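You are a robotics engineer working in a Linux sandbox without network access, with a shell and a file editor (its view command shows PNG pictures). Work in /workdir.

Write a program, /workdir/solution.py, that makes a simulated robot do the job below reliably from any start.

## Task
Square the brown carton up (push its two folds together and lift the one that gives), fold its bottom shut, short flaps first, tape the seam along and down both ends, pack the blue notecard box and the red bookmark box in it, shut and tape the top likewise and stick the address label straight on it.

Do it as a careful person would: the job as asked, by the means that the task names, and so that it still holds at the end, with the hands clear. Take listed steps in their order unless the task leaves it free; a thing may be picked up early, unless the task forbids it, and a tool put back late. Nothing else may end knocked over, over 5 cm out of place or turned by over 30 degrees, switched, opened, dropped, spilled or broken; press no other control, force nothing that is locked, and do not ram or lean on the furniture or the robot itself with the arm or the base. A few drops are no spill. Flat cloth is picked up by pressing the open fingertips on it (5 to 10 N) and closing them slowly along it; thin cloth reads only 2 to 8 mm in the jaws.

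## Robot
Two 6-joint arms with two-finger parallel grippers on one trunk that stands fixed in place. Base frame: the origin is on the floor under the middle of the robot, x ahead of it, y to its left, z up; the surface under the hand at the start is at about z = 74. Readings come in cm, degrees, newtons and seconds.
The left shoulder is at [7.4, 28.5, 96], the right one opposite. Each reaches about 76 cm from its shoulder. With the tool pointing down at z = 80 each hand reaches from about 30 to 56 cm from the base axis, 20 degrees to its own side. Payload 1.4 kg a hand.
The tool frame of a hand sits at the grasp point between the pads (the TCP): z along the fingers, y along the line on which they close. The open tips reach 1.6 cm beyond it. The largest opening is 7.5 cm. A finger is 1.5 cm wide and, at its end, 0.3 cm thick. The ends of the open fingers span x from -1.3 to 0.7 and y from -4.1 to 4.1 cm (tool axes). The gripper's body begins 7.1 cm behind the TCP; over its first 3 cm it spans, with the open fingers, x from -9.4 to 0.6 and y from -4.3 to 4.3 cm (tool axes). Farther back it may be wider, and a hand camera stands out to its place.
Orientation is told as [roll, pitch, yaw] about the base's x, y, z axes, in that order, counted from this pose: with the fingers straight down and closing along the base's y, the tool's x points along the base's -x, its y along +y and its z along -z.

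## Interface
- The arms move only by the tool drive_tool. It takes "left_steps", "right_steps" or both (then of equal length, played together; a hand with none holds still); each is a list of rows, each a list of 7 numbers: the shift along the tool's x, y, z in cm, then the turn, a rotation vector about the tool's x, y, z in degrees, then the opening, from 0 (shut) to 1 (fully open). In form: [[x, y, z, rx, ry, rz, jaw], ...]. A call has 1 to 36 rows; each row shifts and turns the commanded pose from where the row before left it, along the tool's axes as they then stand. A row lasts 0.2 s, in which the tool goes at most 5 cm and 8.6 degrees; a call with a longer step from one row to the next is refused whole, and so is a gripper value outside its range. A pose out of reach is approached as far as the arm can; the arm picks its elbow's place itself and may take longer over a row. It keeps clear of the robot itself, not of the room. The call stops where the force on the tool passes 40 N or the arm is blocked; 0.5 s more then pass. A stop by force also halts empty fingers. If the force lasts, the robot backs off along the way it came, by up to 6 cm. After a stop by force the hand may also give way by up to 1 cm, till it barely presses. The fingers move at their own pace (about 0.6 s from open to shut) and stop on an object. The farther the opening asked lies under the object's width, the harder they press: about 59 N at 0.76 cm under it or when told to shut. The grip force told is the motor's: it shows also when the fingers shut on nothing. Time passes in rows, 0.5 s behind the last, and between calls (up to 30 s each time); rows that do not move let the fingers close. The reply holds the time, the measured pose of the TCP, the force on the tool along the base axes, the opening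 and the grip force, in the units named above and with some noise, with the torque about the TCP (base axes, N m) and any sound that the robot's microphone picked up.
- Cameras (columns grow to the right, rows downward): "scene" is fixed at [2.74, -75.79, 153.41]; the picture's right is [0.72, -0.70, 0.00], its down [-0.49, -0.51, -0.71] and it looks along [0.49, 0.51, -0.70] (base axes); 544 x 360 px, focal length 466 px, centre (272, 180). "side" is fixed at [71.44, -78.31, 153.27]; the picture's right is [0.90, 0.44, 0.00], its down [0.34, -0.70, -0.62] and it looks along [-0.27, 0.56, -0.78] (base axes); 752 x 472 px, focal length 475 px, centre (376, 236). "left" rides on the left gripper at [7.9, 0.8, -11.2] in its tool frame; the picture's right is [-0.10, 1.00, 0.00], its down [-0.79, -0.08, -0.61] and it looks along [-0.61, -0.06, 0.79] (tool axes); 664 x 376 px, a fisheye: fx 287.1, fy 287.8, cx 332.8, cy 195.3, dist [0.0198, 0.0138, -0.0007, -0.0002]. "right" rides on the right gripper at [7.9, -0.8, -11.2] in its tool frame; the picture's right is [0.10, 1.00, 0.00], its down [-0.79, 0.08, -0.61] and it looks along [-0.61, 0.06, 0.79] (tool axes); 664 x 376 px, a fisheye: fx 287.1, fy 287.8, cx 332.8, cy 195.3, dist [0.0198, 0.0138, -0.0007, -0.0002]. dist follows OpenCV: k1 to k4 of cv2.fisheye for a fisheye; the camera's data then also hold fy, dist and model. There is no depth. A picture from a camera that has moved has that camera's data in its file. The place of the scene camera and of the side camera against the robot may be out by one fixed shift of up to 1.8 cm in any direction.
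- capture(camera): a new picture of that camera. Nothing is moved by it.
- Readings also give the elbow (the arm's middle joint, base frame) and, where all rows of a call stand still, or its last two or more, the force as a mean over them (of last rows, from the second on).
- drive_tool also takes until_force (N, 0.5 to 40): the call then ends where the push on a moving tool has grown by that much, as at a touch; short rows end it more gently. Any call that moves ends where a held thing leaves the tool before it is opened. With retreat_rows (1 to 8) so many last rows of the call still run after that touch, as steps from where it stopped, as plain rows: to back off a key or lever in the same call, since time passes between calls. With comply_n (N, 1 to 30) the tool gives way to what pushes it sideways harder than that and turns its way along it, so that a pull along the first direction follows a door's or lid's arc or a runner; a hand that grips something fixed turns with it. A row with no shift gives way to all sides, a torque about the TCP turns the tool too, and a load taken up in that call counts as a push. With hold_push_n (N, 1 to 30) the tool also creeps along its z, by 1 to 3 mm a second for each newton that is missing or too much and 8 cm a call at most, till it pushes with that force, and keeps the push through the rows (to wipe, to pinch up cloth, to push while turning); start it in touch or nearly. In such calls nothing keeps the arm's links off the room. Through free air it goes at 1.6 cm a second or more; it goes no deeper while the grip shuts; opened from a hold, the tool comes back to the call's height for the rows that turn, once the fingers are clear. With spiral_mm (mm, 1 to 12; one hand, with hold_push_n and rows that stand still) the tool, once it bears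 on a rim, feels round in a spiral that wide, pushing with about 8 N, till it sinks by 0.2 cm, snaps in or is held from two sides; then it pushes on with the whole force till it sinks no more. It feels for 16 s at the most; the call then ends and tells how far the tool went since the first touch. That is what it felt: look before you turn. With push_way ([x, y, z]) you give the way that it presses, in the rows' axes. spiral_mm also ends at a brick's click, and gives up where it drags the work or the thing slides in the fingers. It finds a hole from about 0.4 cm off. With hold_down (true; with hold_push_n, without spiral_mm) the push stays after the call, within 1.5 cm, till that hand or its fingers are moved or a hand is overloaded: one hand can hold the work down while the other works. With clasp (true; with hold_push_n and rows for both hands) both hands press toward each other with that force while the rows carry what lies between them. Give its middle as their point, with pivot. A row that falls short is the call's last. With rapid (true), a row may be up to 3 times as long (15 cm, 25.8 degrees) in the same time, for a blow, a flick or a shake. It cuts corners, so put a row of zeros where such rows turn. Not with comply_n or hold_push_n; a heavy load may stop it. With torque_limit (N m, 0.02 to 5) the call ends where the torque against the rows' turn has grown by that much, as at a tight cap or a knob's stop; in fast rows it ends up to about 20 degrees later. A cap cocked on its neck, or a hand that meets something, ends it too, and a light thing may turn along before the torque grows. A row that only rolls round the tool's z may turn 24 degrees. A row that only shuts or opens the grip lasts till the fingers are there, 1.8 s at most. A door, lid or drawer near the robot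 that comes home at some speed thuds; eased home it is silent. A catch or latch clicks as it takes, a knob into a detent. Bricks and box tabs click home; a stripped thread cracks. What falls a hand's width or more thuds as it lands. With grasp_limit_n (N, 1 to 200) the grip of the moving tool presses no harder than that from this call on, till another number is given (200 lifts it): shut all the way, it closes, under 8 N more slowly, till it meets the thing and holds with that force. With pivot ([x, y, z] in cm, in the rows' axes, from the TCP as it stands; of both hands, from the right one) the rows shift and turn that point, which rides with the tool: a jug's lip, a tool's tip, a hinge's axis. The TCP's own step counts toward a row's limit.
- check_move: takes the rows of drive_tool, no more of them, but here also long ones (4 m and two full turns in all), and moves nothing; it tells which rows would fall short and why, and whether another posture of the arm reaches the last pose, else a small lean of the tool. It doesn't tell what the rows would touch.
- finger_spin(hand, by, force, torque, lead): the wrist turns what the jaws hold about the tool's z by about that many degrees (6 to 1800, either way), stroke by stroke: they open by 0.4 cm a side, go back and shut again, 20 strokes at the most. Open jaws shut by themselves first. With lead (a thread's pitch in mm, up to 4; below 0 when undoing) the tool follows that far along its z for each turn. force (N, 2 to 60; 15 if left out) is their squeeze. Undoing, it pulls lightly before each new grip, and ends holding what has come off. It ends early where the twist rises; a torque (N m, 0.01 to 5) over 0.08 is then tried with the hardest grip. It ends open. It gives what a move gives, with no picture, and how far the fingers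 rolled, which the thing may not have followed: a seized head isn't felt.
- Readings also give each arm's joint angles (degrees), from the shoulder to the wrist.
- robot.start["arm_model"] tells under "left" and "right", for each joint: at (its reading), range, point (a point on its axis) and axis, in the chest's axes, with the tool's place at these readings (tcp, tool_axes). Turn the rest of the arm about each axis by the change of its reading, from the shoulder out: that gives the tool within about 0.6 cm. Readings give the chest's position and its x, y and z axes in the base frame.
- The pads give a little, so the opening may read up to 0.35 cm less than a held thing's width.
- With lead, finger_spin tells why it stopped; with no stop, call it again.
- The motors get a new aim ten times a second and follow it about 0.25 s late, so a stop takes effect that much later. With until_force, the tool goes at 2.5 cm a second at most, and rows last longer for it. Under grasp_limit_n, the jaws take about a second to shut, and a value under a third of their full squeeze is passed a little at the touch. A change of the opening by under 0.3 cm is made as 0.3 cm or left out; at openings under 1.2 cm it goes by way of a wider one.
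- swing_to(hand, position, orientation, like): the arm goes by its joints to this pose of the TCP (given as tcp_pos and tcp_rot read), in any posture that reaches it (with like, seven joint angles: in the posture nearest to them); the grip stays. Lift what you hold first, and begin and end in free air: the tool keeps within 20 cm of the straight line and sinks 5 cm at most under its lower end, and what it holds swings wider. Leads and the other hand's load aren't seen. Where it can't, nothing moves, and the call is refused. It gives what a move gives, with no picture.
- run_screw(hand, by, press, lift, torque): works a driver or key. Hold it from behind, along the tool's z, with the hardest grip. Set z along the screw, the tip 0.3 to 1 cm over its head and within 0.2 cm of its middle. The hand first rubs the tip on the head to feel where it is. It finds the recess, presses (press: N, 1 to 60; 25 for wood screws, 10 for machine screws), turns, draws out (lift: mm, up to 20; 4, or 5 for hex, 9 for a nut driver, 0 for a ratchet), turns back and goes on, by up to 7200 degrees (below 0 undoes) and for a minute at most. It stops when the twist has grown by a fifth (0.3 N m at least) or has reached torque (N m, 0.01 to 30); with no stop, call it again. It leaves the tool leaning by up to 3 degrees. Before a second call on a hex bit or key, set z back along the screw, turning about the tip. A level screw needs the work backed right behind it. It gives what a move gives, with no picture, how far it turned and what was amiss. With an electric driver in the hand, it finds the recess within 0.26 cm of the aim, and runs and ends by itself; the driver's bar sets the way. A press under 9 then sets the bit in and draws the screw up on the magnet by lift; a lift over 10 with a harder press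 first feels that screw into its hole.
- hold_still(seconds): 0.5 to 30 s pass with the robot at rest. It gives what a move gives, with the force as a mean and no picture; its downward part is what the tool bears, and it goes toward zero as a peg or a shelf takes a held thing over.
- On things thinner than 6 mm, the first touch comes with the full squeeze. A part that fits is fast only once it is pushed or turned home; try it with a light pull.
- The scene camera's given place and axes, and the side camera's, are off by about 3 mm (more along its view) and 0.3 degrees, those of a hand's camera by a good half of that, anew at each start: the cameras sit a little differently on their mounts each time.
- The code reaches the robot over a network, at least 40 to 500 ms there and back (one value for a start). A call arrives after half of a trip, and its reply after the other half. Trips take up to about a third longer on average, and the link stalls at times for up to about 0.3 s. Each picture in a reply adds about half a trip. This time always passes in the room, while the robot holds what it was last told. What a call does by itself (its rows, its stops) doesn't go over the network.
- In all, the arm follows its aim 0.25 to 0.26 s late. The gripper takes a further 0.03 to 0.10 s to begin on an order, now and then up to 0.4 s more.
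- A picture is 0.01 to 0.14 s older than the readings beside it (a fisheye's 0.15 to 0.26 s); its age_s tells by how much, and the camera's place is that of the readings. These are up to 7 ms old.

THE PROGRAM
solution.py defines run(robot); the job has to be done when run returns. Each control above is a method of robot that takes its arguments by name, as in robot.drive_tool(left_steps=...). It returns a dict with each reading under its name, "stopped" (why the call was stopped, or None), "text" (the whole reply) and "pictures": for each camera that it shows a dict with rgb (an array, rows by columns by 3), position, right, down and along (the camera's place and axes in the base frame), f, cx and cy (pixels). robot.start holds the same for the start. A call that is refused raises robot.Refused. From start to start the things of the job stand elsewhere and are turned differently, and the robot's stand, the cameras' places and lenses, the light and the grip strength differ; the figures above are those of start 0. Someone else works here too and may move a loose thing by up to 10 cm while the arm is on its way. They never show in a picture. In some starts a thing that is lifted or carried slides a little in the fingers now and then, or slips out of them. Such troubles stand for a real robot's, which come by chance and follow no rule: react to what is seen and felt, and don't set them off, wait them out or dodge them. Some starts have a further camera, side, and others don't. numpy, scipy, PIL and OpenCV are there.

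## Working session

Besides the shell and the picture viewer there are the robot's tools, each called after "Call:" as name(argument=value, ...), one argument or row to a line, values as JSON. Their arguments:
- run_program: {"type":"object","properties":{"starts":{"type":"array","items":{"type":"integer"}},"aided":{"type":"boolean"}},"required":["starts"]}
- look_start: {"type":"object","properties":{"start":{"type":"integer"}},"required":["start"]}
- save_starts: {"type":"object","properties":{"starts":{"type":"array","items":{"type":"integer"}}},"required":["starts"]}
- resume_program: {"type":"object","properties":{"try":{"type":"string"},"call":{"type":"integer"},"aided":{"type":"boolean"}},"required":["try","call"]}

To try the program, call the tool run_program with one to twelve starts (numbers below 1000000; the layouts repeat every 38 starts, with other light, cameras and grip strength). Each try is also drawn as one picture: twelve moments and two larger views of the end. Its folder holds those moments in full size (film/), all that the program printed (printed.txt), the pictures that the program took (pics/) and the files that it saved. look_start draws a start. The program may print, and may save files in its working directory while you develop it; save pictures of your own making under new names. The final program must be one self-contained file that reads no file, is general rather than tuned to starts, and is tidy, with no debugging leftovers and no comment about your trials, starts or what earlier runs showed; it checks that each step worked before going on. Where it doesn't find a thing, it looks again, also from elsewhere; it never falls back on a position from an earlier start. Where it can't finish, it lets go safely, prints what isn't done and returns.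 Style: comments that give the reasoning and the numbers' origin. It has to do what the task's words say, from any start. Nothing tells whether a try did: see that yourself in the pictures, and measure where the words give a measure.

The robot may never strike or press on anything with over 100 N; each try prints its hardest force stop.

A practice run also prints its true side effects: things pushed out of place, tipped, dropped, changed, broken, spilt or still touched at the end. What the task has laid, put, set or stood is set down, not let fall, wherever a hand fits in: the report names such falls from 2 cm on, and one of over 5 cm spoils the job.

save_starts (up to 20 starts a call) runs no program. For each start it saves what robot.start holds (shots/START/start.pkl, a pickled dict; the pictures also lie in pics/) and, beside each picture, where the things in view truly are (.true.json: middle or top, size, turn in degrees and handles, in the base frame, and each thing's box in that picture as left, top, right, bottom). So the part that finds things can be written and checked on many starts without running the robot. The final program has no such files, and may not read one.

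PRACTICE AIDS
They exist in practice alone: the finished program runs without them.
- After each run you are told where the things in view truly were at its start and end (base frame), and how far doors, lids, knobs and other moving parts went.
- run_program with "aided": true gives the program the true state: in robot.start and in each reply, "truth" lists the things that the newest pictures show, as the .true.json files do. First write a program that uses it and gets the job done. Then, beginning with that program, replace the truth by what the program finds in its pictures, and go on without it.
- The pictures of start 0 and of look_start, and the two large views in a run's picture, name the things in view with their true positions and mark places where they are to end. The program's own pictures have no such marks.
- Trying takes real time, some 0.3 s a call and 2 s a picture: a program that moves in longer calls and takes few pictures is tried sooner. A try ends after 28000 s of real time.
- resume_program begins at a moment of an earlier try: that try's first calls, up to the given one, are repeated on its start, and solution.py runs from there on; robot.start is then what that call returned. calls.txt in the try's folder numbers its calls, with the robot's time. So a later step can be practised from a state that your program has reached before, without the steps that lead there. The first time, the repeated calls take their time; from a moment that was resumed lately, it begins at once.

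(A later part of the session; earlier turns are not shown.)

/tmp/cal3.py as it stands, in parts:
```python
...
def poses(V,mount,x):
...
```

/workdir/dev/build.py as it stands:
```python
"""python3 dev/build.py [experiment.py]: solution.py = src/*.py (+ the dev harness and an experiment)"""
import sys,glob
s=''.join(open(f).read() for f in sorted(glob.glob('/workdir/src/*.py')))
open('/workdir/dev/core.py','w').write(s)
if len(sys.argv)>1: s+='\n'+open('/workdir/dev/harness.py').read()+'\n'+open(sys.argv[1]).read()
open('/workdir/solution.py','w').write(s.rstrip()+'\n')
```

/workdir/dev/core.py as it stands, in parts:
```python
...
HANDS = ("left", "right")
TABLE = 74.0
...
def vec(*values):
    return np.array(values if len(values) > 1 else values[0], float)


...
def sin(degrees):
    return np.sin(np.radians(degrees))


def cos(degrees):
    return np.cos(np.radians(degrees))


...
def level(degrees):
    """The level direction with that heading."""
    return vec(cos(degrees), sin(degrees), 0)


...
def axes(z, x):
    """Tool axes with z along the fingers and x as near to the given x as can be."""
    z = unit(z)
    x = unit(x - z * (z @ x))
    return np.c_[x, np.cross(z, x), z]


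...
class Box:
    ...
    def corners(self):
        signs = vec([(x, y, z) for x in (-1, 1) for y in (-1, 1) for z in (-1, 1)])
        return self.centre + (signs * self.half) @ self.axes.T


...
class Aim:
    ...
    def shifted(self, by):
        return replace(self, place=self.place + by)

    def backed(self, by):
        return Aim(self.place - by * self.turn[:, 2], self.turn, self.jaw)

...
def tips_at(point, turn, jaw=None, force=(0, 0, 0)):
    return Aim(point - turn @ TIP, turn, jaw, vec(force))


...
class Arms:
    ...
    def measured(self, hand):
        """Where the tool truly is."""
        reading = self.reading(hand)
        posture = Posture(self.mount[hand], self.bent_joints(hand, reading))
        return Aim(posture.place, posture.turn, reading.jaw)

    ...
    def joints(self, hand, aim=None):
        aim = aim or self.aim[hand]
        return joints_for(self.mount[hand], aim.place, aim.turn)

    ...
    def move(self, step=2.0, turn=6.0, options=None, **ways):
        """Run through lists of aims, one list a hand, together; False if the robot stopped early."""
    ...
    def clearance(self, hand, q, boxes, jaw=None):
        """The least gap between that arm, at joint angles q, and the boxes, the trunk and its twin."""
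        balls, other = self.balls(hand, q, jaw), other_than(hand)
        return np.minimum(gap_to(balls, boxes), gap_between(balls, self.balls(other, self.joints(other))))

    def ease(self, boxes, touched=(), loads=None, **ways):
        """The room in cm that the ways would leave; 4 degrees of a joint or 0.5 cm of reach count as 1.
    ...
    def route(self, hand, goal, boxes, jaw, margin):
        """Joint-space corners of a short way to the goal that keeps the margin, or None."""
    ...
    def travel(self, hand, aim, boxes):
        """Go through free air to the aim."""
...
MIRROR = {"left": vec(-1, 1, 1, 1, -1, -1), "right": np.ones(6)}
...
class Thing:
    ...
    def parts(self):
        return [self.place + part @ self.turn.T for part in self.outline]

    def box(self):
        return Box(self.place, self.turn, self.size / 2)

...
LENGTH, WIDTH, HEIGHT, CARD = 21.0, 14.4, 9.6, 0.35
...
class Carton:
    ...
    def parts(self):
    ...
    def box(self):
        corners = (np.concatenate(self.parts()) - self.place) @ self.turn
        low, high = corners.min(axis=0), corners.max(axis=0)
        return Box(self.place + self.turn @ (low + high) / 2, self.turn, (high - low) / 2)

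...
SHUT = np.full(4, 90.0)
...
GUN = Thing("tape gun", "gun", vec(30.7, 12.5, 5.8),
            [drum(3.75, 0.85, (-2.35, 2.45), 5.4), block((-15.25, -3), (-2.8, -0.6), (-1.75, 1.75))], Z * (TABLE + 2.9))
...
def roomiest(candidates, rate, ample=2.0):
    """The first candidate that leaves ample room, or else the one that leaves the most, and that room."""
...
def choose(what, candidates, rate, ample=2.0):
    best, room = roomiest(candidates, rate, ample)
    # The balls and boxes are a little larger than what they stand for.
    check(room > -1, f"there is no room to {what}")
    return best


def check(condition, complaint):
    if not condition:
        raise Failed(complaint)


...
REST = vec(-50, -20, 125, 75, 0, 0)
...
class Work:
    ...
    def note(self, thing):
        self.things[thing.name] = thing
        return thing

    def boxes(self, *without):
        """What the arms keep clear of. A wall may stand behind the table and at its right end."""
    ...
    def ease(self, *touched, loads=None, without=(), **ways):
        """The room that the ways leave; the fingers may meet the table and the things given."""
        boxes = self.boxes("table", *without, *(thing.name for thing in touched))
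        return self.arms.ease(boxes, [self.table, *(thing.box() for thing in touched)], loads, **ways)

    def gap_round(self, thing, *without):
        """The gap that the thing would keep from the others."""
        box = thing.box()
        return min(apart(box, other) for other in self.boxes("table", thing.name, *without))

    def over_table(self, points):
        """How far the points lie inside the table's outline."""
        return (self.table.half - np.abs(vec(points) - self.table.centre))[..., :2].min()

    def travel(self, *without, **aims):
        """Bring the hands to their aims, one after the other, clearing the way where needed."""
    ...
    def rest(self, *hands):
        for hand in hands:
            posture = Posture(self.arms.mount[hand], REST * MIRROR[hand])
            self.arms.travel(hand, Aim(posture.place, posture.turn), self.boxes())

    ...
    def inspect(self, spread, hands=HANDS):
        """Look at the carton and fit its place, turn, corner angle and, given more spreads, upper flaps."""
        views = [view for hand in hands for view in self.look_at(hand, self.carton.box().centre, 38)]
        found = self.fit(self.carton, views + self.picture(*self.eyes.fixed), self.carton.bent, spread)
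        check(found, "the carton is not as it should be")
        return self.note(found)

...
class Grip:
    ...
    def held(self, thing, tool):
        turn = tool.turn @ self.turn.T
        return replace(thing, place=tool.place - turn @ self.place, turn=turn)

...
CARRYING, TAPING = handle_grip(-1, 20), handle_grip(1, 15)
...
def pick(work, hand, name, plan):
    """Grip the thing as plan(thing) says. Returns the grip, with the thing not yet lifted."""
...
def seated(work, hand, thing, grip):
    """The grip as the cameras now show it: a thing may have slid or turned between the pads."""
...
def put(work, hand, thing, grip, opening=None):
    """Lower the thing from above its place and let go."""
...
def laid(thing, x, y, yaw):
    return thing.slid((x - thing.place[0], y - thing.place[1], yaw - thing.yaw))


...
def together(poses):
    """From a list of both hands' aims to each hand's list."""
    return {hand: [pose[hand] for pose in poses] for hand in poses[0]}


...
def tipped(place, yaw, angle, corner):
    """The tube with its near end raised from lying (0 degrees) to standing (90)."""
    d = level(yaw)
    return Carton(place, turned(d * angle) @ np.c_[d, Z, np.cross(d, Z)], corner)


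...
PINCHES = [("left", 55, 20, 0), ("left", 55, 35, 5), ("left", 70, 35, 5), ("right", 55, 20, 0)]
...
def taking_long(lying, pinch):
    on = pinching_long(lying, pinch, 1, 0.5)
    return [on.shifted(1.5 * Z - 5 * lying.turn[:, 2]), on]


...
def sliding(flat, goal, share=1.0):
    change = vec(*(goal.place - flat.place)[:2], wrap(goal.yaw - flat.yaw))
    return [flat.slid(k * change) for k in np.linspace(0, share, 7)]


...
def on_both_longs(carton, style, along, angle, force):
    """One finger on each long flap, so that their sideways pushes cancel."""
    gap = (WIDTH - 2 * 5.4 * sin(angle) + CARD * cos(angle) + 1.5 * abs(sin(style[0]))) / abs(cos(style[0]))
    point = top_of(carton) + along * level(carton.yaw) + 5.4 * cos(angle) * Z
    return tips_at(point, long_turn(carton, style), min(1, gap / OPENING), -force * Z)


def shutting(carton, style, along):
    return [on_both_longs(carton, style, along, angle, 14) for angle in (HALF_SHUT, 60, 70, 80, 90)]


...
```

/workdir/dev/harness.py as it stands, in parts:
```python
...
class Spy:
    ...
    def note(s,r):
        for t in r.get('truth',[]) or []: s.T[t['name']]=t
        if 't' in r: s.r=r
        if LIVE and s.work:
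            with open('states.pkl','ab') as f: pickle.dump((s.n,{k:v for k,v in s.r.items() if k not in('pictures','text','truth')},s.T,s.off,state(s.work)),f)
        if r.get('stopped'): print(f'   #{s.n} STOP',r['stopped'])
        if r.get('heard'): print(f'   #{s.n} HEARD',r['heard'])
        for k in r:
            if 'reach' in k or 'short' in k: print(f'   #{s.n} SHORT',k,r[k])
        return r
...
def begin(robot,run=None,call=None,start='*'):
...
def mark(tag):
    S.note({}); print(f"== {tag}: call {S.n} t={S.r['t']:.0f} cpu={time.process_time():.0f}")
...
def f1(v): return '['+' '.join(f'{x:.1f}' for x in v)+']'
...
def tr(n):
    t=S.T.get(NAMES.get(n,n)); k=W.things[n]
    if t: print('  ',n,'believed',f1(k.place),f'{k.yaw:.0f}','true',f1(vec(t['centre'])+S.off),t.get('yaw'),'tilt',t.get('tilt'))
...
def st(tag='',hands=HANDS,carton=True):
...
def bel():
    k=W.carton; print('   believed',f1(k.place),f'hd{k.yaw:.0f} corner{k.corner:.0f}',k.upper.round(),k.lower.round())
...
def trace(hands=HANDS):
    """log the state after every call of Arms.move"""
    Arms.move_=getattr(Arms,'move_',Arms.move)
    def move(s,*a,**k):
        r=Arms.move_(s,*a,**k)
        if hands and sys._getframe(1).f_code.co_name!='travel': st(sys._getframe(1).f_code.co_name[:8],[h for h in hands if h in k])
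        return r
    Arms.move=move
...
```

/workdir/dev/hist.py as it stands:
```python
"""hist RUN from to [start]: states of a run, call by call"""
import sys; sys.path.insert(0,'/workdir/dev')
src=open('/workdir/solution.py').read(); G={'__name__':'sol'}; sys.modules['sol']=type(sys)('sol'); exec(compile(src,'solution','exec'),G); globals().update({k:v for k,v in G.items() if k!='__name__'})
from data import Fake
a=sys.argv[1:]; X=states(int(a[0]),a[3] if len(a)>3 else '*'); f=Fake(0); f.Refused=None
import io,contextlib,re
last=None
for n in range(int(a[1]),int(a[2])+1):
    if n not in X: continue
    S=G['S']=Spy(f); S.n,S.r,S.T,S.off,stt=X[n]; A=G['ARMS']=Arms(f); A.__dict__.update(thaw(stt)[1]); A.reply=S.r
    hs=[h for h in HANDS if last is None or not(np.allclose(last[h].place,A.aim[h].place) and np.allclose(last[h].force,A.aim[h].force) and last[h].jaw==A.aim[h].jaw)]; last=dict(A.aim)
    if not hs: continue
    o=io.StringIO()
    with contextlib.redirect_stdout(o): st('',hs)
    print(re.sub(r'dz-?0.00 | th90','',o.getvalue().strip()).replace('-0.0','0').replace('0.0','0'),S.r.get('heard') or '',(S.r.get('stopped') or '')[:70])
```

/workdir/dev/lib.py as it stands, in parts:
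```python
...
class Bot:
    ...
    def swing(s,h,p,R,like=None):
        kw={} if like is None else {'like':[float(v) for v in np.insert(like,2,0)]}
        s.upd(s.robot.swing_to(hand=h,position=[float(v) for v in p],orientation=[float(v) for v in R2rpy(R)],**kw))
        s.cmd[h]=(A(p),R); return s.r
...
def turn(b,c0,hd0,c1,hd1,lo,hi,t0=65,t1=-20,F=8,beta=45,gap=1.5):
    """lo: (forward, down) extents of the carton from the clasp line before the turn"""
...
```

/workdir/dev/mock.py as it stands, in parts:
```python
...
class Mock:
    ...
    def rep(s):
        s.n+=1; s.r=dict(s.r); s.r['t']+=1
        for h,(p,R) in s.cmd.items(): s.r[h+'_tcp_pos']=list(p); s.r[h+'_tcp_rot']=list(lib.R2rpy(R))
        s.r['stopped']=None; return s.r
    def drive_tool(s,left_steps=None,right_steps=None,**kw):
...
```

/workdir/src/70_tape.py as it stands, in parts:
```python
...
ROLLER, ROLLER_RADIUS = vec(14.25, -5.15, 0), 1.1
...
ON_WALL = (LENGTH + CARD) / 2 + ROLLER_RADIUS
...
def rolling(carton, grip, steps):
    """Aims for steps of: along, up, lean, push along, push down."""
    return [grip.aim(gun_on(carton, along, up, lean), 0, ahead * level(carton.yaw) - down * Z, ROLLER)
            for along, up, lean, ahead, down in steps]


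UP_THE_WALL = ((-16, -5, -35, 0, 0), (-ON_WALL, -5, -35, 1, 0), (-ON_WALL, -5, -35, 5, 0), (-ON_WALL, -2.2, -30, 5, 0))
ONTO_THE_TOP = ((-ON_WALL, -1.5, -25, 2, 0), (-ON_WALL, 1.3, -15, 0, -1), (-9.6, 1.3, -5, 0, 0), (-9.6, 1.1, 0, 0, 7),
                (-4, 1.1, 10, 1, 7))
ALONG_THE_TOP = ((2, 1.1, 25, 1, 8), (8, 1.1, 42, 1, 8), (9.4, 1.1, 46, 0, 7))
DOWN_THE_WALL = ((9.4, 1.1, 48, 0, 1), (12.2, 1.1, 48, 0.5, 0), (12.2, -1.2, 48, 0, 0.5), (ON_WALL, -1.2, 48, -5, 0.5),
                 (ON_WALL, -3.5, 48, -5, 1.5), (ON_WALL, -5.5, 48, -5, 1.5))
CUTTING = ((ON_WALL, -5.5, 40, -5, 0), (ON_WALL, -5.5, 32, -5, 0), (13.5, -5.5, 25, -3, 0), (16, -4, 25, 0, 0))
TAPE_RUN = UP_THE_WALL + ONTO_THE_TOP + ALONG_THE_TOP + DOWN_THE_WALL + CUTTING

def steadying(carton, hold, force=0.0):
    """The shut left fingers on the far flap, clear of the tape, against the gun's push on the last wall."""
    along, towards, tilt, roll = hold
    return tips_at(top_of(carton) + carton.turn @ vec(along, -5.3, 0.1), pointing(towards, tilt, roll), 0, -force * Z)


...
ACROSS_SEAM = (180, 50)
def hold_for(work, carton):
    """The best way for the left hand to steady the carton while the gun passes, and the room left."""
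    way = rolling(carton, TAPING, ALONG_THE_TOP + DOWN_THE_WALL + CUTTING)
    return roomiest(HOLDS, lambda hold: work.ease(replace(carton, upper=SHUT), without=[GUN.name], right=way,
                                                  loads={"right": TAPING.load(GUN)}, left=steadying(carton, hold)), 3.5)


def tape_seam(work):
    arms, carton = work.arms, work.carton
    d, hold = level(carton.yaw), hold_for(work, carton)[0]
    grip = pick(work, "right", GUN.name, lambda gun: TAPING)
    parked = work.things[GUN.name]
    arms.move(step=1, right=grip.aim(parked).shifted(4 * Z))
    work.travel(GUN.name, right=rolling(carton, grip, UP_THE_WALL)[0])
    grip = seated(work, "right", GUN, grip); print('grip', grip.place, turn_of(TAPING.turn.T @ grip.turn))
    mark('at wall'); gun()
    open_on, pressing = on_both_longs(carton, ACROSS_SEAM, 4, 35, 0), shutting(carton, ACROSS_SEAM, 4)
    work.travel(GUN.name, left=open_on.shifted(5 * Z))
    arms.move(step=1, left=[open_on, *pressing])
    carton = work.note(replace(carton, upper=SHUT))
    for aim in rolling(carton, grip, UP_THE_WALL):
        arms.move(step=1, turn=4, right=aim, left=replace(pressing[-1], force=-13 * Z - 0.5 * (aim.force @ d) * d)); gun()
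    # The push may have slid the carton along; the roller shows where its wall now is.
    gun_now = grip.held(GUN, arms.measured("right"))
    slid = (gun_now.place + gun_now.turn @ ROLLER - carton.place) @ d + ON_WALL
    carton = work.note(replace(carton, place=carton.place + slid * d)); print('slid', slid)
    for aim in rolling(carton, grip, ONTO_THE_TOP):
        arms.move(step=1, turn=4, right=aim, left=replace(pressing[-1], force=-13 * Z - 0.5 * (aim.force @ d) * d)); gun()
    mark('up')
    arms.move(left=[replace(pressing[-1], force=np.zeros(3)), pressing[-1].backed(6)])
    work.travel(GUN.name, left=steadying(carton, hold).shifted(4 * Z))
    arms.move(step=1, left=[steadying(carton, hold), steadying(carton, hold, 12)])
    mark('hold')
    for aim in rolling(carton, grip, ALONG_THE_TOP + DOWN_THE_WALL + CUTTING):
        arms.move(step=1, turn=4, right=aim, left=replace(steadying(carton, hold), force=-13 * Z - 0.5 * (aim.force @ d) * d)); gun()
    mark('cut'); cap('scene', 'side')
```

View /workdir/runs/069_start18/film.png

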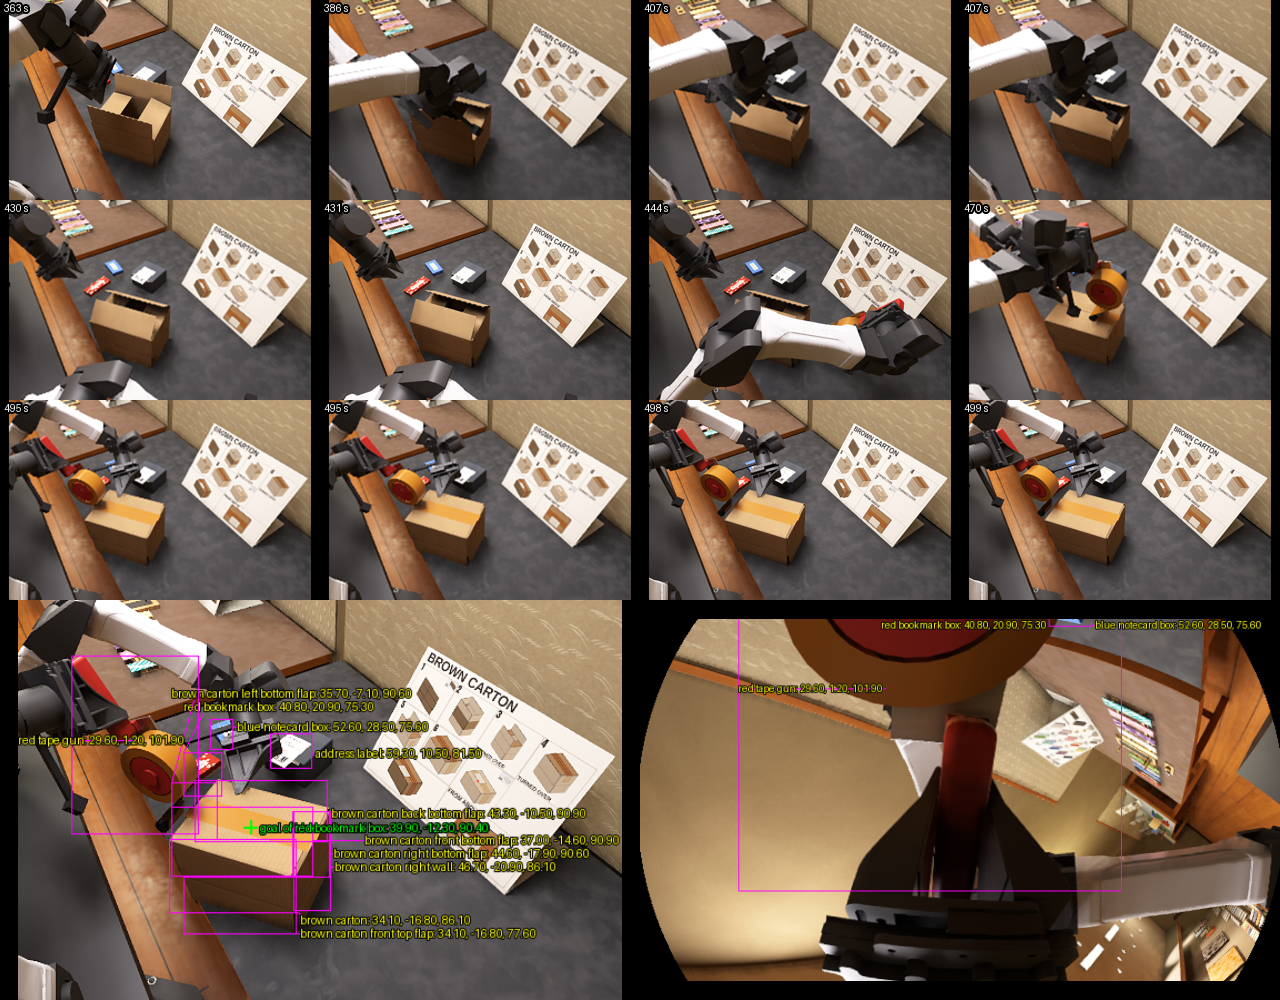

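```bash
cd /workdir
python3 - <<'EOF'
p='src/70_tape.py'; s=open(p).read()
s=s[:s.index('def tape_seam')]+'''def roll_on(work, grip, steps, holding):
    """Take the gun through the steps while the left hand takes up its push. Returns what was heard."""
    arms, d = work.arms, level(work.carton.yaw)
    arms.heard = ""
    # One call a step: the arms then catch up with their aims, and the roller cuts no corners.
    for aim in rolling(work.carton, grip, steps):
        arms.move(step=1, turn=4, right=aim, left=replace(holding, force=holding.force - 0.5 * (aim.force @ d) * d))
    return arms.heard


def follow_wall(work, grip):
    """The push may have slid the carton along; the roller shows where its wall now is."""
    carton, gun = work.carton, grip.held(GUN, work.arms.measured("right"))
    d = level(carton.yaw)
    work.note(replace(carton, place=carton.place + ((gun.place + gun.turn @ ROLLER - carton.place) @ d + ON_WALL) * d))


def lay_tape(work, grip):
    """Lay one strip from end wall to end wall. Tape that sticks and unwinds is heard to rip."""
    arms, hold = work.arms, hold_for(work, work.carton)[0]
    open_on, pressing = on_both_longs(work.carton, ACROSS_SEAM, 4, 35, 0), shutting(work.carton, ACROSS_SEAM, 4)
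    work.travel(GUN.name, left=open_on.shifted(5 * Z))
    arms.move(step=1, left=[open_on, *pressing])
    work.note(replace(work.carton, upper=SHUT))
    for push in (5, 7):
        heard = roll_on(work, grip, [(*AT_THE_WALL, force, 0) for force in (1, push)], pressing[-1])
        follow_wall(work, grip)
        if "rip" in heard:
            break
    heard += roll_on(work, grip, UP_THE_WALL, pressing[-1])
    follow_wall(work, grip)
    stuck = ["rip" in heard]
    heard = roll_on(work, grip, ONTO_THE_TOP, pressing[-1])
    # From here on the tape holds the flaps down, and the left hand makes way for the gun.
    arms.move(left=[replace(pressing[-1], force=np.zeros(3)), pressing[-1].backed(6)])
    beside, steady = steadying(work.carton, hold), steadying(work.carton, hold, 13)
    work.travel(GUN.name, left=beside.shifted(4 * Z))
    arms.move(step=1, left=[beside, steady])
    for steps in (ALONG_THE_TOP, DOWN_THE_WALL):
        heard += roll_on(work, grip, steps, steady)
        stuck += ["rip" in arms.heard and "snap" not in heard]
    cut = "snap" in roll_on(work, grip, CUTTING, steady)
    if not cut:
        # A free length of 10 cm tears off at the blade.
        roll_on(work, grip, [(24, 2, 25, 0, 0)], steady)
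    arms.move(left=[beside, beside.shifted(5 * Z)])
    work.rest("left")
    return all(stuck)


def tape_seam(work):
    arms = work.arms
    grip = pick(work, "right", GUN.name, lambda gun: TAPING)
    parked = work.things[GUN.name]
    arms.move(step=1, right=grip.aim(parked).shifted(4 * Z))
    work.travel(GUN.name, right=rolling(work.carton, grip, TAPE_RUN)[0])
    taped = lay_tape(work, seated(work, "right", GUN, grip))
    work.travel(GUN.name, right=grip.aim(parked).shifted(5 * Z))
    put(work, "right", parked, seated(work, "right", GUN, grip))
    check(taped, "the tape has not stuck from end to end")
'''
s=s.replace('''UP_THE_WALL = ((-16, -5, -35, 0, 0), (-ON_WALL, -5, -35, 1, 0), (-ON_WALL, -5, -35, 5, 0), (-ON_WALL, -2.2, -30, 5, 0))
''','''AT_THE_WALL = (-ON_WALL, -5, -35)
UP_THE_WALL = ((*AT_THE_WALL, 4, 0), (-ON_WALL, -2.2, -30, 4, 0))
''').replace("TAPE_RUN = UP_THE_WALL +","TAPE_RUN = ((-16, -5, -35, 0, 0),) + UP_THE_WALL +")
open(p,'w').write(s)
open('src/75_turn.py','w').write('''

# ---------------------------------------------------------------- turning the carton over

# Ways to press a hand on an end wall: its slant off the wall's normal, the side that it comes from
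# (0: the shut end, 90: the near long wall), and whether its camera faces that side.
CLASPS = list(product((45, 35, 55), (70, 55, 85, 30, 0), (1, -1)))


def clasping(carton, hand, style, force=0.0, off=0.0):
    """Two spread fingertips on the wall, either side of the centre of weight, so that it can't swing."""
    (slant, around, flip), (d, n, u) = style, carton.turn.T
    out, whence = d if hand == "left" else -d, u * cos(around) + n * sin(around)
    point = carton.place - 0.5 * u + out * ((LENGTH + CARD) / 2 + 0.4 + off)
    return tips_at(point, axes(-out * cos(slant) - whence * sin(slant), flip * whence), 0.7, -force * out)


def clasp_style(work, hand, poses):
    def rate(style):
        way = [clasping(pose, hand, style) for pose in poses]
        ends = [clasping(pose, hand, style, off=2.5) for pose in (poses[0], poses[-1])]
        return min(work.ease(without=["carton"], **{hand: way + ends}), work.ease(poses[0], **{hand: way[0]}))

    return roomiest(CLASPS, rate)


def room_to_clasp(work, poses):
    room = min(work.gap_round(pose) + 1.5 + max(0, 1 - work.gap_round(poses[0])) for pose in poses[1:])
    for hand in HANDS[::-1]:
        if room > -1:
            room = min(room, clasp_style(work, hand, poses)[1])
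    return room


def clasp(work, poses):
    """Take the carton between both hands through the poses."""
    arms, styles = work.arms, {hand: clasp_style(work, hand, poses)[0] for hand in HANDS}

    def both(carton, *how):
        return {hand: clasping(carton, hand, styles[hand], *how) for hand in HANDS}

    work.travel(**both(poses[0], 0, 2.5))
    # It weighs 1 N, and the card's friction may be as low as 0.13.
    arms.move(step=1, **together([both(poses[0], force) for force in (0, 10)]))
    arms.move(step=1, turn=3, **together([both(pose, 10) for pose in poses]))
    arms.move(step=1, **together([both(poses[-1]), both(poses[-1], 0, 2.5)]))
    work.note(poses[-1])


def laying(standing, place):
    """The carton on its way from standing on its open flaps to lying with them towards the robot."""
    way = []
    for k in np.linspace(0, 1, 7):
        pose = replace(tipped(standing.place + k * (place - standing.place), standing.yaw, 90 * k - 90, 90), upper=SHUT)
        way.append(replace(pose, place=pose.place + (TABLE + 1.5 - np.concatenate(pose.parts())[:, 2].min()) * Z))
    return [standing, *way, replace(way[-1], place=way[-1].place - 1.5 * Z)]


def lay_down(work):
    """Slide the carton to where both hands can tip it over and one can then raise it, and tip it."""
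    def rate(spot):
        standing = laid(work.carton, *spot)
        way = laying(standing, standing.place)
        room = min(work.over_table(standing.box().corners()) + 2, room_to_clasp(work, way))
        if room > -1:
            room = min(room, room_to_clasp(work, sliding(work.carton, standing)),
                       roomiest(PINCHES, lambda pinch: work.ease(way[-1], **{pinch[0]: taking_long(way[-1], pinch)}))[1])
        return room

    spots = sorted(product(work.edge + np.arange(9, 28, 3), range(-22, 0, 4), (100, 90, 110)),
                   key=lambda spot: np.linalg.norm(spot[:2] - work.carton.place[:2]))
    standing = laid(work.carton, *choose("tip the carton over", spots, rate))
    clasp(work, sliding(work.carton, standing))
    standing = work.inspect((1, 1, 4, 2))
    clasp(work, laying(standing, standing.place))
''')
EOF
cat > x/e.py <<'EOF'
def run(robot):
    w=begin(robot,68,208); c=w.carton
    tape_seam(w); mark('taped'); st(); tr(GUN.name)
    w.inspect((1,1,4,2)); bel(); st(); mark('seen')
    d=level(w.carton.yaw)
    trace(); lay_down(w); mark('lying'); w.inspect((1,1,4,2)); bel(); st(); mark('seen')
EOF
python3 dev/build.py x/e.py && python3 dev/mock.py 18 -v | grep -v '^#' | tail
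```

```text
18 Failed the left hand finds no free way to [15. 41. 96.] @run:2093>tape_seam:1843>lay_tape:1833>rest:1051>travel:464 38c 311r 7p 2s
```

```bash
cd /workdir && cat > x/e.py <<'EOF'
def run(robot):
    w=begin(robot,69,251); c=w.carton; A=w.arms
    hold=hold_for(w,c)[0]; beside=steadying(c,hold)
    A.move(left=[beside, beside.shifted(5 * Z)])
    print('>',A.joints('left').round(),A.joints('right').round(),A.clearance('left',A.joints('left'),w.boxes()),A.clearance('left',A.joints('left'),w.boxes(GUN.name)),A.clearance('left',REST*MIRROR['left'],w.boxes(GUN.name)))
    parked=w.things[GUN.name]
    print('>',A.route('right',A.joints('right',TAPING.aim(parked).shifted(5*Z)),w.boxes(GUN.name),0,3))
    for q in (REST*MIRROR['left'],vec(20,-20,110,75,0,0),vec(40,-10,90,75,0,0)):
        print('>',A.route('left',q,w.boxes(GUN.name),0,3), A.route('left',q,w.boxes(GUN.name),0,1))
EOF
python3 dev/build.py x/e.py && python3 dev/mock.py 18 -v | grep -v '^#' | head -8
```

```text
> [-24.  48.  67.  41. -71. -15.] [ 75. -10. 123.  -2. -41.  -9.] 4.508850567624985 4.508850567624985 5.542326940517102
> [array([ 74.68,  -9.86, 122.96,  -2.06, -40.51,  -9.17]), array([ 41.46, -25.37,  85.8 ,  58.18,  17.38,  32.07]), array([-6.36, -0.27, 89.87, 63.47, 16.18, 66.84]), array([-56.62,  46.76,  80.49,  50.92,  16.99,  96.25])]
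> [array([-24.03,  48.18,  66.99,  41.45, -70.57, -14.69]), array([ 50., -20., 125.,  75.,  -0.,  -0.])] [array([-24.03,  48.18,  66.99,  41.45, -70.57, -14.69]), array([ 50., -20., 125.,  75.,  -0.,  -0.])]
> [array([-24.03,  48.18,  66.99,  41.45, -70.57, -14.69]), array([ 20., -20., 110.,  75.,   0.,   0.])] [array([-24.03,  48.18,  66.99,  41.45, -70.57, -14.69]), array([ 20., -20., 110.,  75.,   0.,   0.])]
> [array([-24.03,  48.18,  66.99,  41.45, -70.57, -14.69]), array([ 40., -10.,  90.,  75.,   0.,   0.])] [array([-24.03,  48.18,  66.99,  41.45, -70.57, -14.69]), array([ 40., -10.,  90.,  75.,   0.,   0.])]
18 ok 1c 7r 0p 3s
```

```bash
cd /workdir && sed -i 's/roll_on(work, grip, \[(24, 2, 25, 0, 0)\], steady)/roll_on(work, grip, [(15, 7, 25, 0, 0)], steady)/' src/70_tape.py && sed -i "s/s.r\['stopped'\]=None; return s.r/s.r['stopped']=None; s.r['heard']='rip'; return s.r/" dev/mock.py && sed -i "s/if r.get('heard'): print/if LIVE and r.get('heard'): print/" dev/harness.py && cat > x/e.py <<'EOF'
def run(robot):
    w=begin(robot,68,208); c=w.carton
    tape_seam(w); mark('taped'); st(); tr(GUN.name)
    w.inspect((1,1,4,2)); bel(); st(); mark('seen')
    trace(); lay_down(w); bel(); mark('lying'); w.inspect((1,1,4,2)); bel(); st(); mark('seen')
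EOF
python3 dev/build.py x/e.py && python3 dev/mock.py 18 -v | grep -v '^#' | tail
```

```text
== taped: call 251 t=462 cpu=1
   tape gun believed [44.0 -58.0 76.9] 30 true [43.8 -57.9 76.9] 30.0 tilt 0
   believed [34.3 -4.7 86.2] hd128 corner94 [90. 90. 90. 90.] [0. 0. 0. 0.]
== seen: call 253 t=464 cpu=1
   believed [41.0 -6.0 81.4] hd90 corner90 [90. 90. 90. 90.] [0. 0. 0. 0.]
== lying: call 267 t=478 cpu=15
   believed [41.0 -6.0 81.4] hd90 corner90 [90. 90. 90. 90.] [0. 0. 0. 0.]
== seen: call 269 t=480 cpu=15
18 ok 61c 711r 23p 15s tip the carton over=1.9/13s
```

Call:
resume_program(
  try="068_start18",
  call=208,
  aided=true,
)

```text
start 18: the program crashed; ended at 617 s after 94 calls; force stops 0; side effects: none; picture: runs/070_start18/film.png
truly, at the start (base frame, cm): brown carton middle [45.7, -18.2, 74.2], turned 1.0 degrees; blue notecard box middle [44.0, 5.3, 75.6], turned -154.0 degrees; brown carton inside top [45.8, -22.4, 81.6], turned 1.0 degrees; red bookmark box middle [40.8, 20.9, 75.3], turned 110.0 degrees; address label middle [59.3, 10.5, 81.5], turned -69.0 degrees; brown carton left wall middle [42.4, -18.3, 74.8], turned to 2.0 degrees (shut 90.0, open 0.0); brown carton left top flap middle [42.3, -10.2, 74.8], turned to 0.0 degrees (shut 90.0, open 0.0); brown carton left bottom flap middle [42.6, -26.4, 74.8], turned to 0.0 degrees (shut 90.0, open 0.0); brown carton front top flap middle [45.5, -9.7, 74.2], turned to 0.0 degrees (shut 90.0, open 0.0); brown carton front bottom flap middle [45.9, -26.7, 74.2], turned to 0.0 degrees (shut 90.0, open 0.0); label feeder middle [62.5, 11.8, 77.7], turned -69.0 degrees; brown carton back top flap middle [60.0, -9.4, 75.1], turned to 0.0 degrees (shut 90.0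, open 0.0); brown carton back wall middle [60.2, -17.9, 75.1], turned to 178.0 degrees (shut 90.0, open 0.0); brown carton back bottom flap middle [60.3, -26.4, 75.1], turned to 0.0 degrees (shut 90.0, open 0.0); brown carton right top flap middle [63.3, -9.8, 74.4], turned to -0.0 degrees (shut 90.0, open 0.0); red tape gun middle [49.5, -47.6, 76.9], turned 10.0 degrees
truly, at the end (base frame, cm): brown carton middle [30.9, -14.2, 86.1], turned -84.0 degrees; blue notecard box middle [52.6, 28.5, 75.6], turned -180.0 degrees; brown carton inside top [38.3, -13.4, 90.4], turned -84.0 degrees; red bookmark box middle [40.8, 20.9, 75.3], turned 110.0 degrees; address label middle [59.3, 10.5, 81.5], turned -69.0 degrees; brown carton left bottom flap middle [37.5, -6.8, 90.6], turned to 89.9 degrees (shut 90.0, open 0.0); brown carton right bottom flap middle [39.2, -20.7, 90.6], turned to 89.9 degrees (shut 90.0, open 0.0); brown carton front bottom flap middle [34.6, -13.8, 91.0], turned to 90.2 degrees (shut 90.0, open 0.0); brown carton left wall middle [37.3, -3.1, 86.1], turned to 87.3 degrees (shut 90.0, open 0.0); brown carton back bottom flap middle [42.1, -13.7, 90.9], turned to 90.3 degrees (shut 90.0, open 0.0); brown carton right wall middle [39.4, -24.4, 86.1], turned to 87.3 degrees (shut 90.0, open 0.0); brown carton back wall middle [45.8, -13.3, 86.1], turned to 92.7 degrees (shut 90.0, open 0.0); brown carton left top flap middle [37.3, -3.1, 78.0], turned to 0.3 degrees (shut 90.0, open 0.0); brown carton right top flap middle [39.4, -24.4, 78.0], turned to 0.0 degrees (shut 90.0, open 0.0); brown carton front top flap middle [31.0, -14.2, 77.6], turned to 1.3 degrees (shut 90.0, open 0.0); brown carton back top flap middle [45.7, -13.3, 77.6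], turned to 1.1 degrees (shut 90.0, open 0.0)
truly, parts that move: brown carton left wall turns from 90 (shut) to 0 (open) degrees: 2 at the start, 2 to 87.4 on the way, 87.3 at the end; brown carton left top flap turns from 90 (shut) to 0 (open) degrees: 0 at the start, 0 to 0.3 on the way, 0.3 at the end; brown carton left bottom flap turns from 90 (shut) to 0 (open) degrees: 0 at the start, 0 to 90 on the way, 89.9 at the end; brown carton front top flap turns from 90 (shut) to 0 (open) degrees: 0 at the start, 0 to 2.2 on the way, 1.3 at the end; brown carton front bottom flap turns from 90 (shut) to 0 (open) degrees: 0 at the start, 0 to 90.3 on the way, 90.2 at the end; brown carton back top flap turns from 90 (shut) to 0 (open) degrees: 0 at the start, 0 to 1.3 on the way, 1.1 at the end; brown carton back wall turns from 90 (shut) to 0 (open) degrees: 178 at the start, 92.6 to 178 on the way, 92.7 at the end; brown carton back bottom flap turns from 90 (shut) to 0 (open) degrees: 0 at the start, 0 to 90.3 on the way, 90.3 at the end
Traceback (most recent call last):
  File "solution.py", line 2095, in run
    trace(); lay_down(w); bel(); mark('lying'); w.inspect((1,1,4,2)); bel(); st(); mark('seen')
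                                                ~~~~~~~~~^^^^^^^^^^^
  File "solution.py", line 1119, in inspect
    check(found, "the carton is not as it should be")
    ~~~~~^^^^^^^^^^^^^^^^^^^^^^^^^^^^^^^^^^^^^^^^^^^^
  File "solution.py", line 972, in check
    raise Failed(complaint)
<run_path>.Failed: the carton is not as it should be
```

```bash
cd /workdir && ./lg | grep -v HEARD | cut -c1-200 | tail -25; ./lg | grep HEARD | tr '\n' ' ' | sed 's/  */ /g; s/HEARD//g'; cat vw dev/vv.py pv
```

```text
== taped: call 264 t=524 cpu=3
#264  c[41.1 -13.2 86.1] hd128 sh87 T:0,0,1,1 L e[-0.2 -0.2 0] F[0.2 0.3 0.1] w0 R e[-0.5 0.4 -0.4] F[0 -0.2 0.9] w5.3
   tape gun believed [43.8 -58.1 76.9] 30 true [43.6 -57.9 76.9] 29.0 tilt 0
   believed [41.0 -13.2 86.2] hd128 corner93 [90. 90. 90. 90.] [0. 0. 0. 0.]
#273  c[41.1 -13.2 86.1] hd128 sh87 T:0,0,1,1 L e[-0.1 -0.2 0] F[0 0.4 0.1] w0 R e[0 0.3 -0.1] F[-0.8 -1.7 1.8] w5.3
== seen: call 273 t=536 cpu=4
#276 clasp c[41.2 -13.2 86.1] hd130 sh87 T:0,0,1,1 L e[-0.2 0.1 -0.2] F[7.2 -8.4 -0.4] w5.3 R e[0.3 0 -0.2] F[-9.4 6.7 0.5] w5.3
#277 clasp c[46.3 -13.6 86.1] hd93 sh87 T:0,0,1,1 L e[0 0.4 -0.3] F[1.1 -11.6 -0.9] w5.3 R e[0.2 0.1 0.2] F[-2.2 8.4 -0.2] w5.3
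#278 clasp c[46.3 -13.7 86.1] hd93 sh87 T:0,0,1,1 L e[0 -0.1 -0.3] F[-2.4 1.8 2.0] w5.3 R e[-0.2 0.3 -0.2] F[-1.2 -1.7 0.8] w5.3
#290 clasp c[45.9 -13.4 86.2] hd95 sh87 T:0,0,1,1 L e[-0.1 0.1 -0.1] F[1.4 -10.7 -0.5] w5.3 R e[0.1 0.1 0.2] F[-1.2 9.5 -0.3] w5.3
#292 clasp c[38.9 -14.0 86.2] hd96 sh87 T:0,0,1,1 L e[-0.1 -0.1 0.4] F[0.8 -10.3 -0.9] w5.3 R e[0 0 -0.1] F[-0.6 10 0.5] w5.3
#293 clasp c[38.9 -13.9 86.1] hd96 sh87 T:0,0,1,1 L e[0 -0.1 -0.3] F[-0.2 0.6 0.9] w5.3 R e[0.2 0.3 0.1] F[-0.8 -1.1 0.4] w5.3
   believed [46.2 -13.5 81.4] hd93 corner90 [90. 90. 90. 90.] [0. 0. 0. 0.]
== lying: call 293 t=605 cpu=6
 #227  rip #230  rip #234  rip #235  rip, rip #239  rip, rip #240  rip, rip #245  rip #247  rip #248  snap #!/usr/bin/env python3
"""vw RUN cam n x y z fov [px]: the last n pictures of that camera, centred on a point"""
import sys; sys.path.insert(0,'/workdir/dev')
from lib import *
a=sys.argv[1:]; n=int(a[2]); px=int(a[7]) if len(a)>7 else 400
ps=[p for c in a[1].split(',') for p in pics(a[0],c)[-n:]]
save('/workdir/v/a.png',tile([look(p,A([float(v) for v in a[3:6]]),float(a[6]),px) for p in ps],min(len(ps),1300//px)))
"""vv RUN name...: saved views with hidden mask"""
import sys,pickle,glob,cv2,numpy as np; sys.path.insert(0,'/workdir/dev')
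from lib import tile,save
d=glob.glob(f'/workdir/runs/{int(sys.argv[1]):03d}_*')[0]; o=[]
for n in sys.argv[2:]:
    v=pickle.load(open(sorted(glob.glob(f'{d}/views/*{n}*'))[0],'rb')); im=cv2.imdecode(v['rgb'],1); h=np.unpackbits(v['hidden'])[:im.shape[0]*im.shape[1]].reshape(im.shape[:2])
    im=im.copy(); cv2.drawContours(im,cv2.findContours(h,cv2.RETR_LIST,cv2.CHAIN_APPROX_SIMPLE)[0],-1,(0,255,0),1); o.append(cv2.resize(im,(640,360)))
save('/workdir/v/a.png',tile(o,min(2,len(o))))
#!/usr/bin/env python3
"""pv RUN cam[,cam] n [cols] [scale]: the last n raw pictures"""
import sys; sys.path.insert(0,'/workdir/dev')
from lib import *
a=sys.argv[1:]; ps=[p['rgb'] for c in a[1].split(',') for p in pics(a[0],c)[-int(a[2]):]]
k=float(a[4]) if len(a)>4 else 1
save('/workdir/v/a.png',tile([cv2.resize(p,None,fx=k,fy=k,interpolation=cv2.INTER_AREA) for p in ps],int(a[3]) if len(a)>3 else 2))
```

View /workdir/runs/070_start18/film.png

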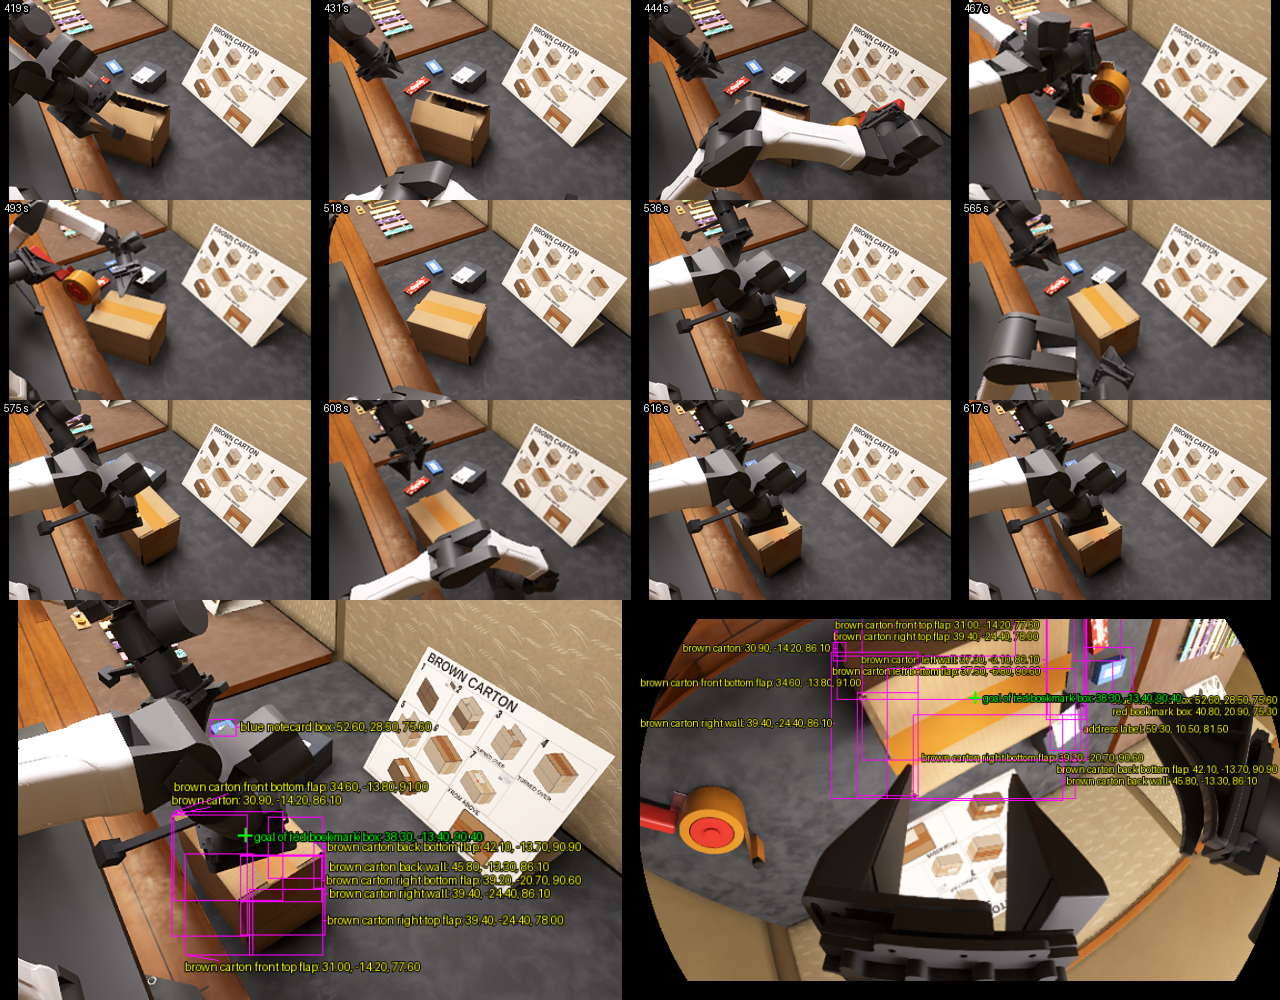

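```bash
cd /workdir && python3 dev/hist.py 70 289 293; cat > x/e.py <<'EOF'
def run(robot):
    w=begin(robot,70,287); c=w.carton
    way=laying(c,c.place)
    for h in HANDS: print('>',h,clasp_style(w,h,way))
    for h in HANDS:
        print('>',h,[(s,round(float(min(w.ease(without=["carton"], **{h:[clasping(p,h,s) for p in way]}), w.ease(c, **{h: clasping(c,h,s)}))),1)) for s in product((35,45,55,65),(90,70,50),(1,-1))])
EOF
python3 dev/build.py x/e.py && python3 dev/mock.py 18 -v | head -4; grep -n "def claspP" -A16 dev/lib.py; for r in 025 026 027 028 029 030; do echo == $r; ls runs/${r}_*/ | tr '\n' ' '; done
```

```text
#289  c[46.3 -13.7 86.1] hd93 th90 sh87 B:90,90,90,90 T:0,0,1,1 L e[0 0.1 0.1] F[0.6 -0.7 -0.5] w5.3 R e[0.2 0.2 0] F[-0.9 -1.3 0.3] w5.3  
#290  c[45.9 -13.4 86.2] hd95 th90 sh87 B:90,90,90,90 T:0,0,1,1 L e[-0.1 0.1 -0.1] F[1.4 -10.7 -0.5] w5.3 R e[0.1 0.1 0.2] F[-1.2 9.5 -0.3] w5.3  
#291  c[38.7 -14.1 86.1] hd97 th90 sh87 B:90,90,90,90 T:0,0,1,1 L e[-0.3 -0.1 0.2] F[0.9 -9.9 -0.4] w5.3 R e[0.2 0 -0.2] F[-1.4 9.6 1.0] w5.3  
#292  c[38.9 -14.0 86.2] hd96 th90 sh87 B:90,90,90,90 T:0,0,1,1 L e[-0.1 -0.1 0.4] F[0.8 -10.3 -0.9] w5.3 R e[0 0 -0.1] F[-0.6 10 0.5] w5.3  
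#293  c[38.9 -13.9 86.1] hd96 th90 sh87 B:90,90,90,90 T:0,0,1,1 L e[0 -0.1 -0.3] F[-0.2 0.6 0.9] w5.3 R e[0.2 0.3 0.1] F[-0.8 -1.1 0.4] w5.3  
> left ((45, 70, -1), np.float64(3.093900973731266))
> right ((45, 70, 1), np.float64(3.3378321102274597))
> left [((35, 90, 1), -7.4), ((35, 90, -1), -9.0), ((35, 70, 1), -7.2), ((35, 70, -1), 2.4), ((35, 50, 1), -7.3), ((35, 50, -1), 5.3), ((45, 90, 1), -8.4), ((45, 90, -1), -8.6), ((45, 70, 1), -5.8), ((45, 70, -1), 3.5), ((45, 50, 1), -5.8), ((45, 50, -1), 1.1), ((55, 90, 1), -8.9), ((55, 90, -1), -7.8), ((55, 70, 1), -5.4), ((55, 70, -1), 3.2), ((55, 50, 1), -5.4), ((55, 50, -1), -8.7), ((65, 90, 1), -8.9), ((65, 90, -1), -6.5), ((65, 70, 1), -5.6), ((65, 70, -1), 2.2), ((65, 50, 1), -8.2), ((65, 50, -1), -10.1)]
> right [((35, 90, 1), -9.4), ((35, 90, -1), -15.6), ((35, 70, 1), 1.6), ((35, 70, -1), 0.1), ((35, 50, 1), -6.2), ((35, 50, -1), -8.7), ((45, 90, 1), -11.5), ((45, 90, -1), -18.2), ((45, 70, 1), 3.7), ((45, 70, -1), 1.4), ((45, 50, 1), -6.4), ((45, 50, -1), -8.5), ((55, 90, 1), -13.8), ((55, 90, -1), -20.4), ((55, 70, 1), 4.0), ((55, 70, -1), 0.2), ((55, 50, 1), -6.8), ((55, 50, -1), -8.6), ((65, 90, 1), -16.3), ((65, 90, -1), -21.6), ((65, 70, 1), 2.4), ((65, 70, -1), -6.1), ((65, 50, 1), -7.3), ((65, 50, -1), -8.8)]
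283:def claspP(h,c,hd,beta,tilt,half=10.6):
284-    s=1 if h=='right' else -1
285-    d=rot(Z,hd)@X
286-    R=rot(Z,hd-90)@rot(Y,-tilt)@rot(X,s*beta)@R0
287-    return tip(A(c)-d*s*half,R),R,d*s
288-def both(f): return {h:f(h) for h in('left','right')}
289-def turn(b,c0,hd0,c1,hd1,lo,hi,t0=65,t1=-20,F=8,beta=45,gap=1.5):
290-    """lo: (forward, down) extents of the carton from the clasp line before the turn"""
291-    c0=A(c0); c1=A(c1)
292-    def cm(h,c,hd,t,F,half=10.6,w=0):
293-        p,R,n=claspP(h,c,hd,beta,t,half); return loads(b,h,p,R,[(n*F+Z*w,p+R[:,2]*1.6)])+(0,)
294-    for h in('left','right'):
295-        p,R,_=cm(h,c0+Z*8,hd0,t0-15,0,16); sw(b,h,p,R)
296-    b.path(both(lambda h:[cm(h,c0,hd0,t0,0,13),cm(h,c0,hd0,t0,0,10.6)]),step=2); sh(b,'touch'); cart(b)
297-    b.path(both(lambda h:[cm(h,c0,hd0,t0,F)]),step=.7); sh(b,'squeeze'); cart(b)
298-    def way(h):
299-        o=[cm(h,c0+Z*gap,hd0,t0,F,w=.5)]
== 025
calls.txt film film.png log.txt pics printed.txt replies.pkl solution.py == 026
calls.txt film film.png log.txt pics printed.txt replies.pkl solution.py == 027
calls.txt film film.png log.txt pics printed.txt replies.pkl solution.py == 028
film film.png log.txt pics printed.txt replies.pkl solution.py == 029
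calls.txt film film.png log.txt pics printed.txt replies.pkl solution.py == 030
calls.txt film film.png log.txt printed.txt replies.pkl solution.py 
```

```bash
cd /workdir && cat > x/e.py <<'EOF'
def run(robot):
    w=begin(robot,70,287); c=w.carton; A=w.arms
    way=laying(c,c.place)
    styles={h:clasp_style(w,h,way)[0] for h in HANDS}
    def both(carton,F=0,off=0,jaw=.7,sty=styles): return {h:replace(clasping(carton,h,sty[h],F,off),jaw=jaw) for h in HANDS}
    w.travel(**both(c,0,2.5))
    up=replace(c,place=c.place+1.5*Z)
    for jaw,F,sty in((.7,10,styles),(0,10,styles),(.7,16,styles),(.7,10,{'left':(35,70,-1),'right':(35,70,1)}),(.7,10,{'left':(55,70,-1),'right':(55,70,1)})):
        print('jaw',jaw,F,sty)
        A.move(**both(c,0,1.5,jaw,sty))
        A.move(step=1,**together([both(c,f,0,jaw,sty) for f in(0,F)])); st()
        A.move(step=.5,**both(up,F,0,jaw,sty)); st()
        A.move(step=.5,**both(c,F,0,jaw,sty))
        A.move(step=1,**both(c,0,1.5,jaw,sty))
    A.move(**both(c,0,1.5))
    A.move(step=1,**together([both(c,f) for f in(0,12)])); st()
    for p in way[1:]:
        A.move(step=1,turn=3,**both(p,12)); st(f1(p.place))
EOF
python3 dev/build.py x/e.py && python3 dev/mock.py 18
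```

```text
18 ok 37c 240r 0p 1s
```

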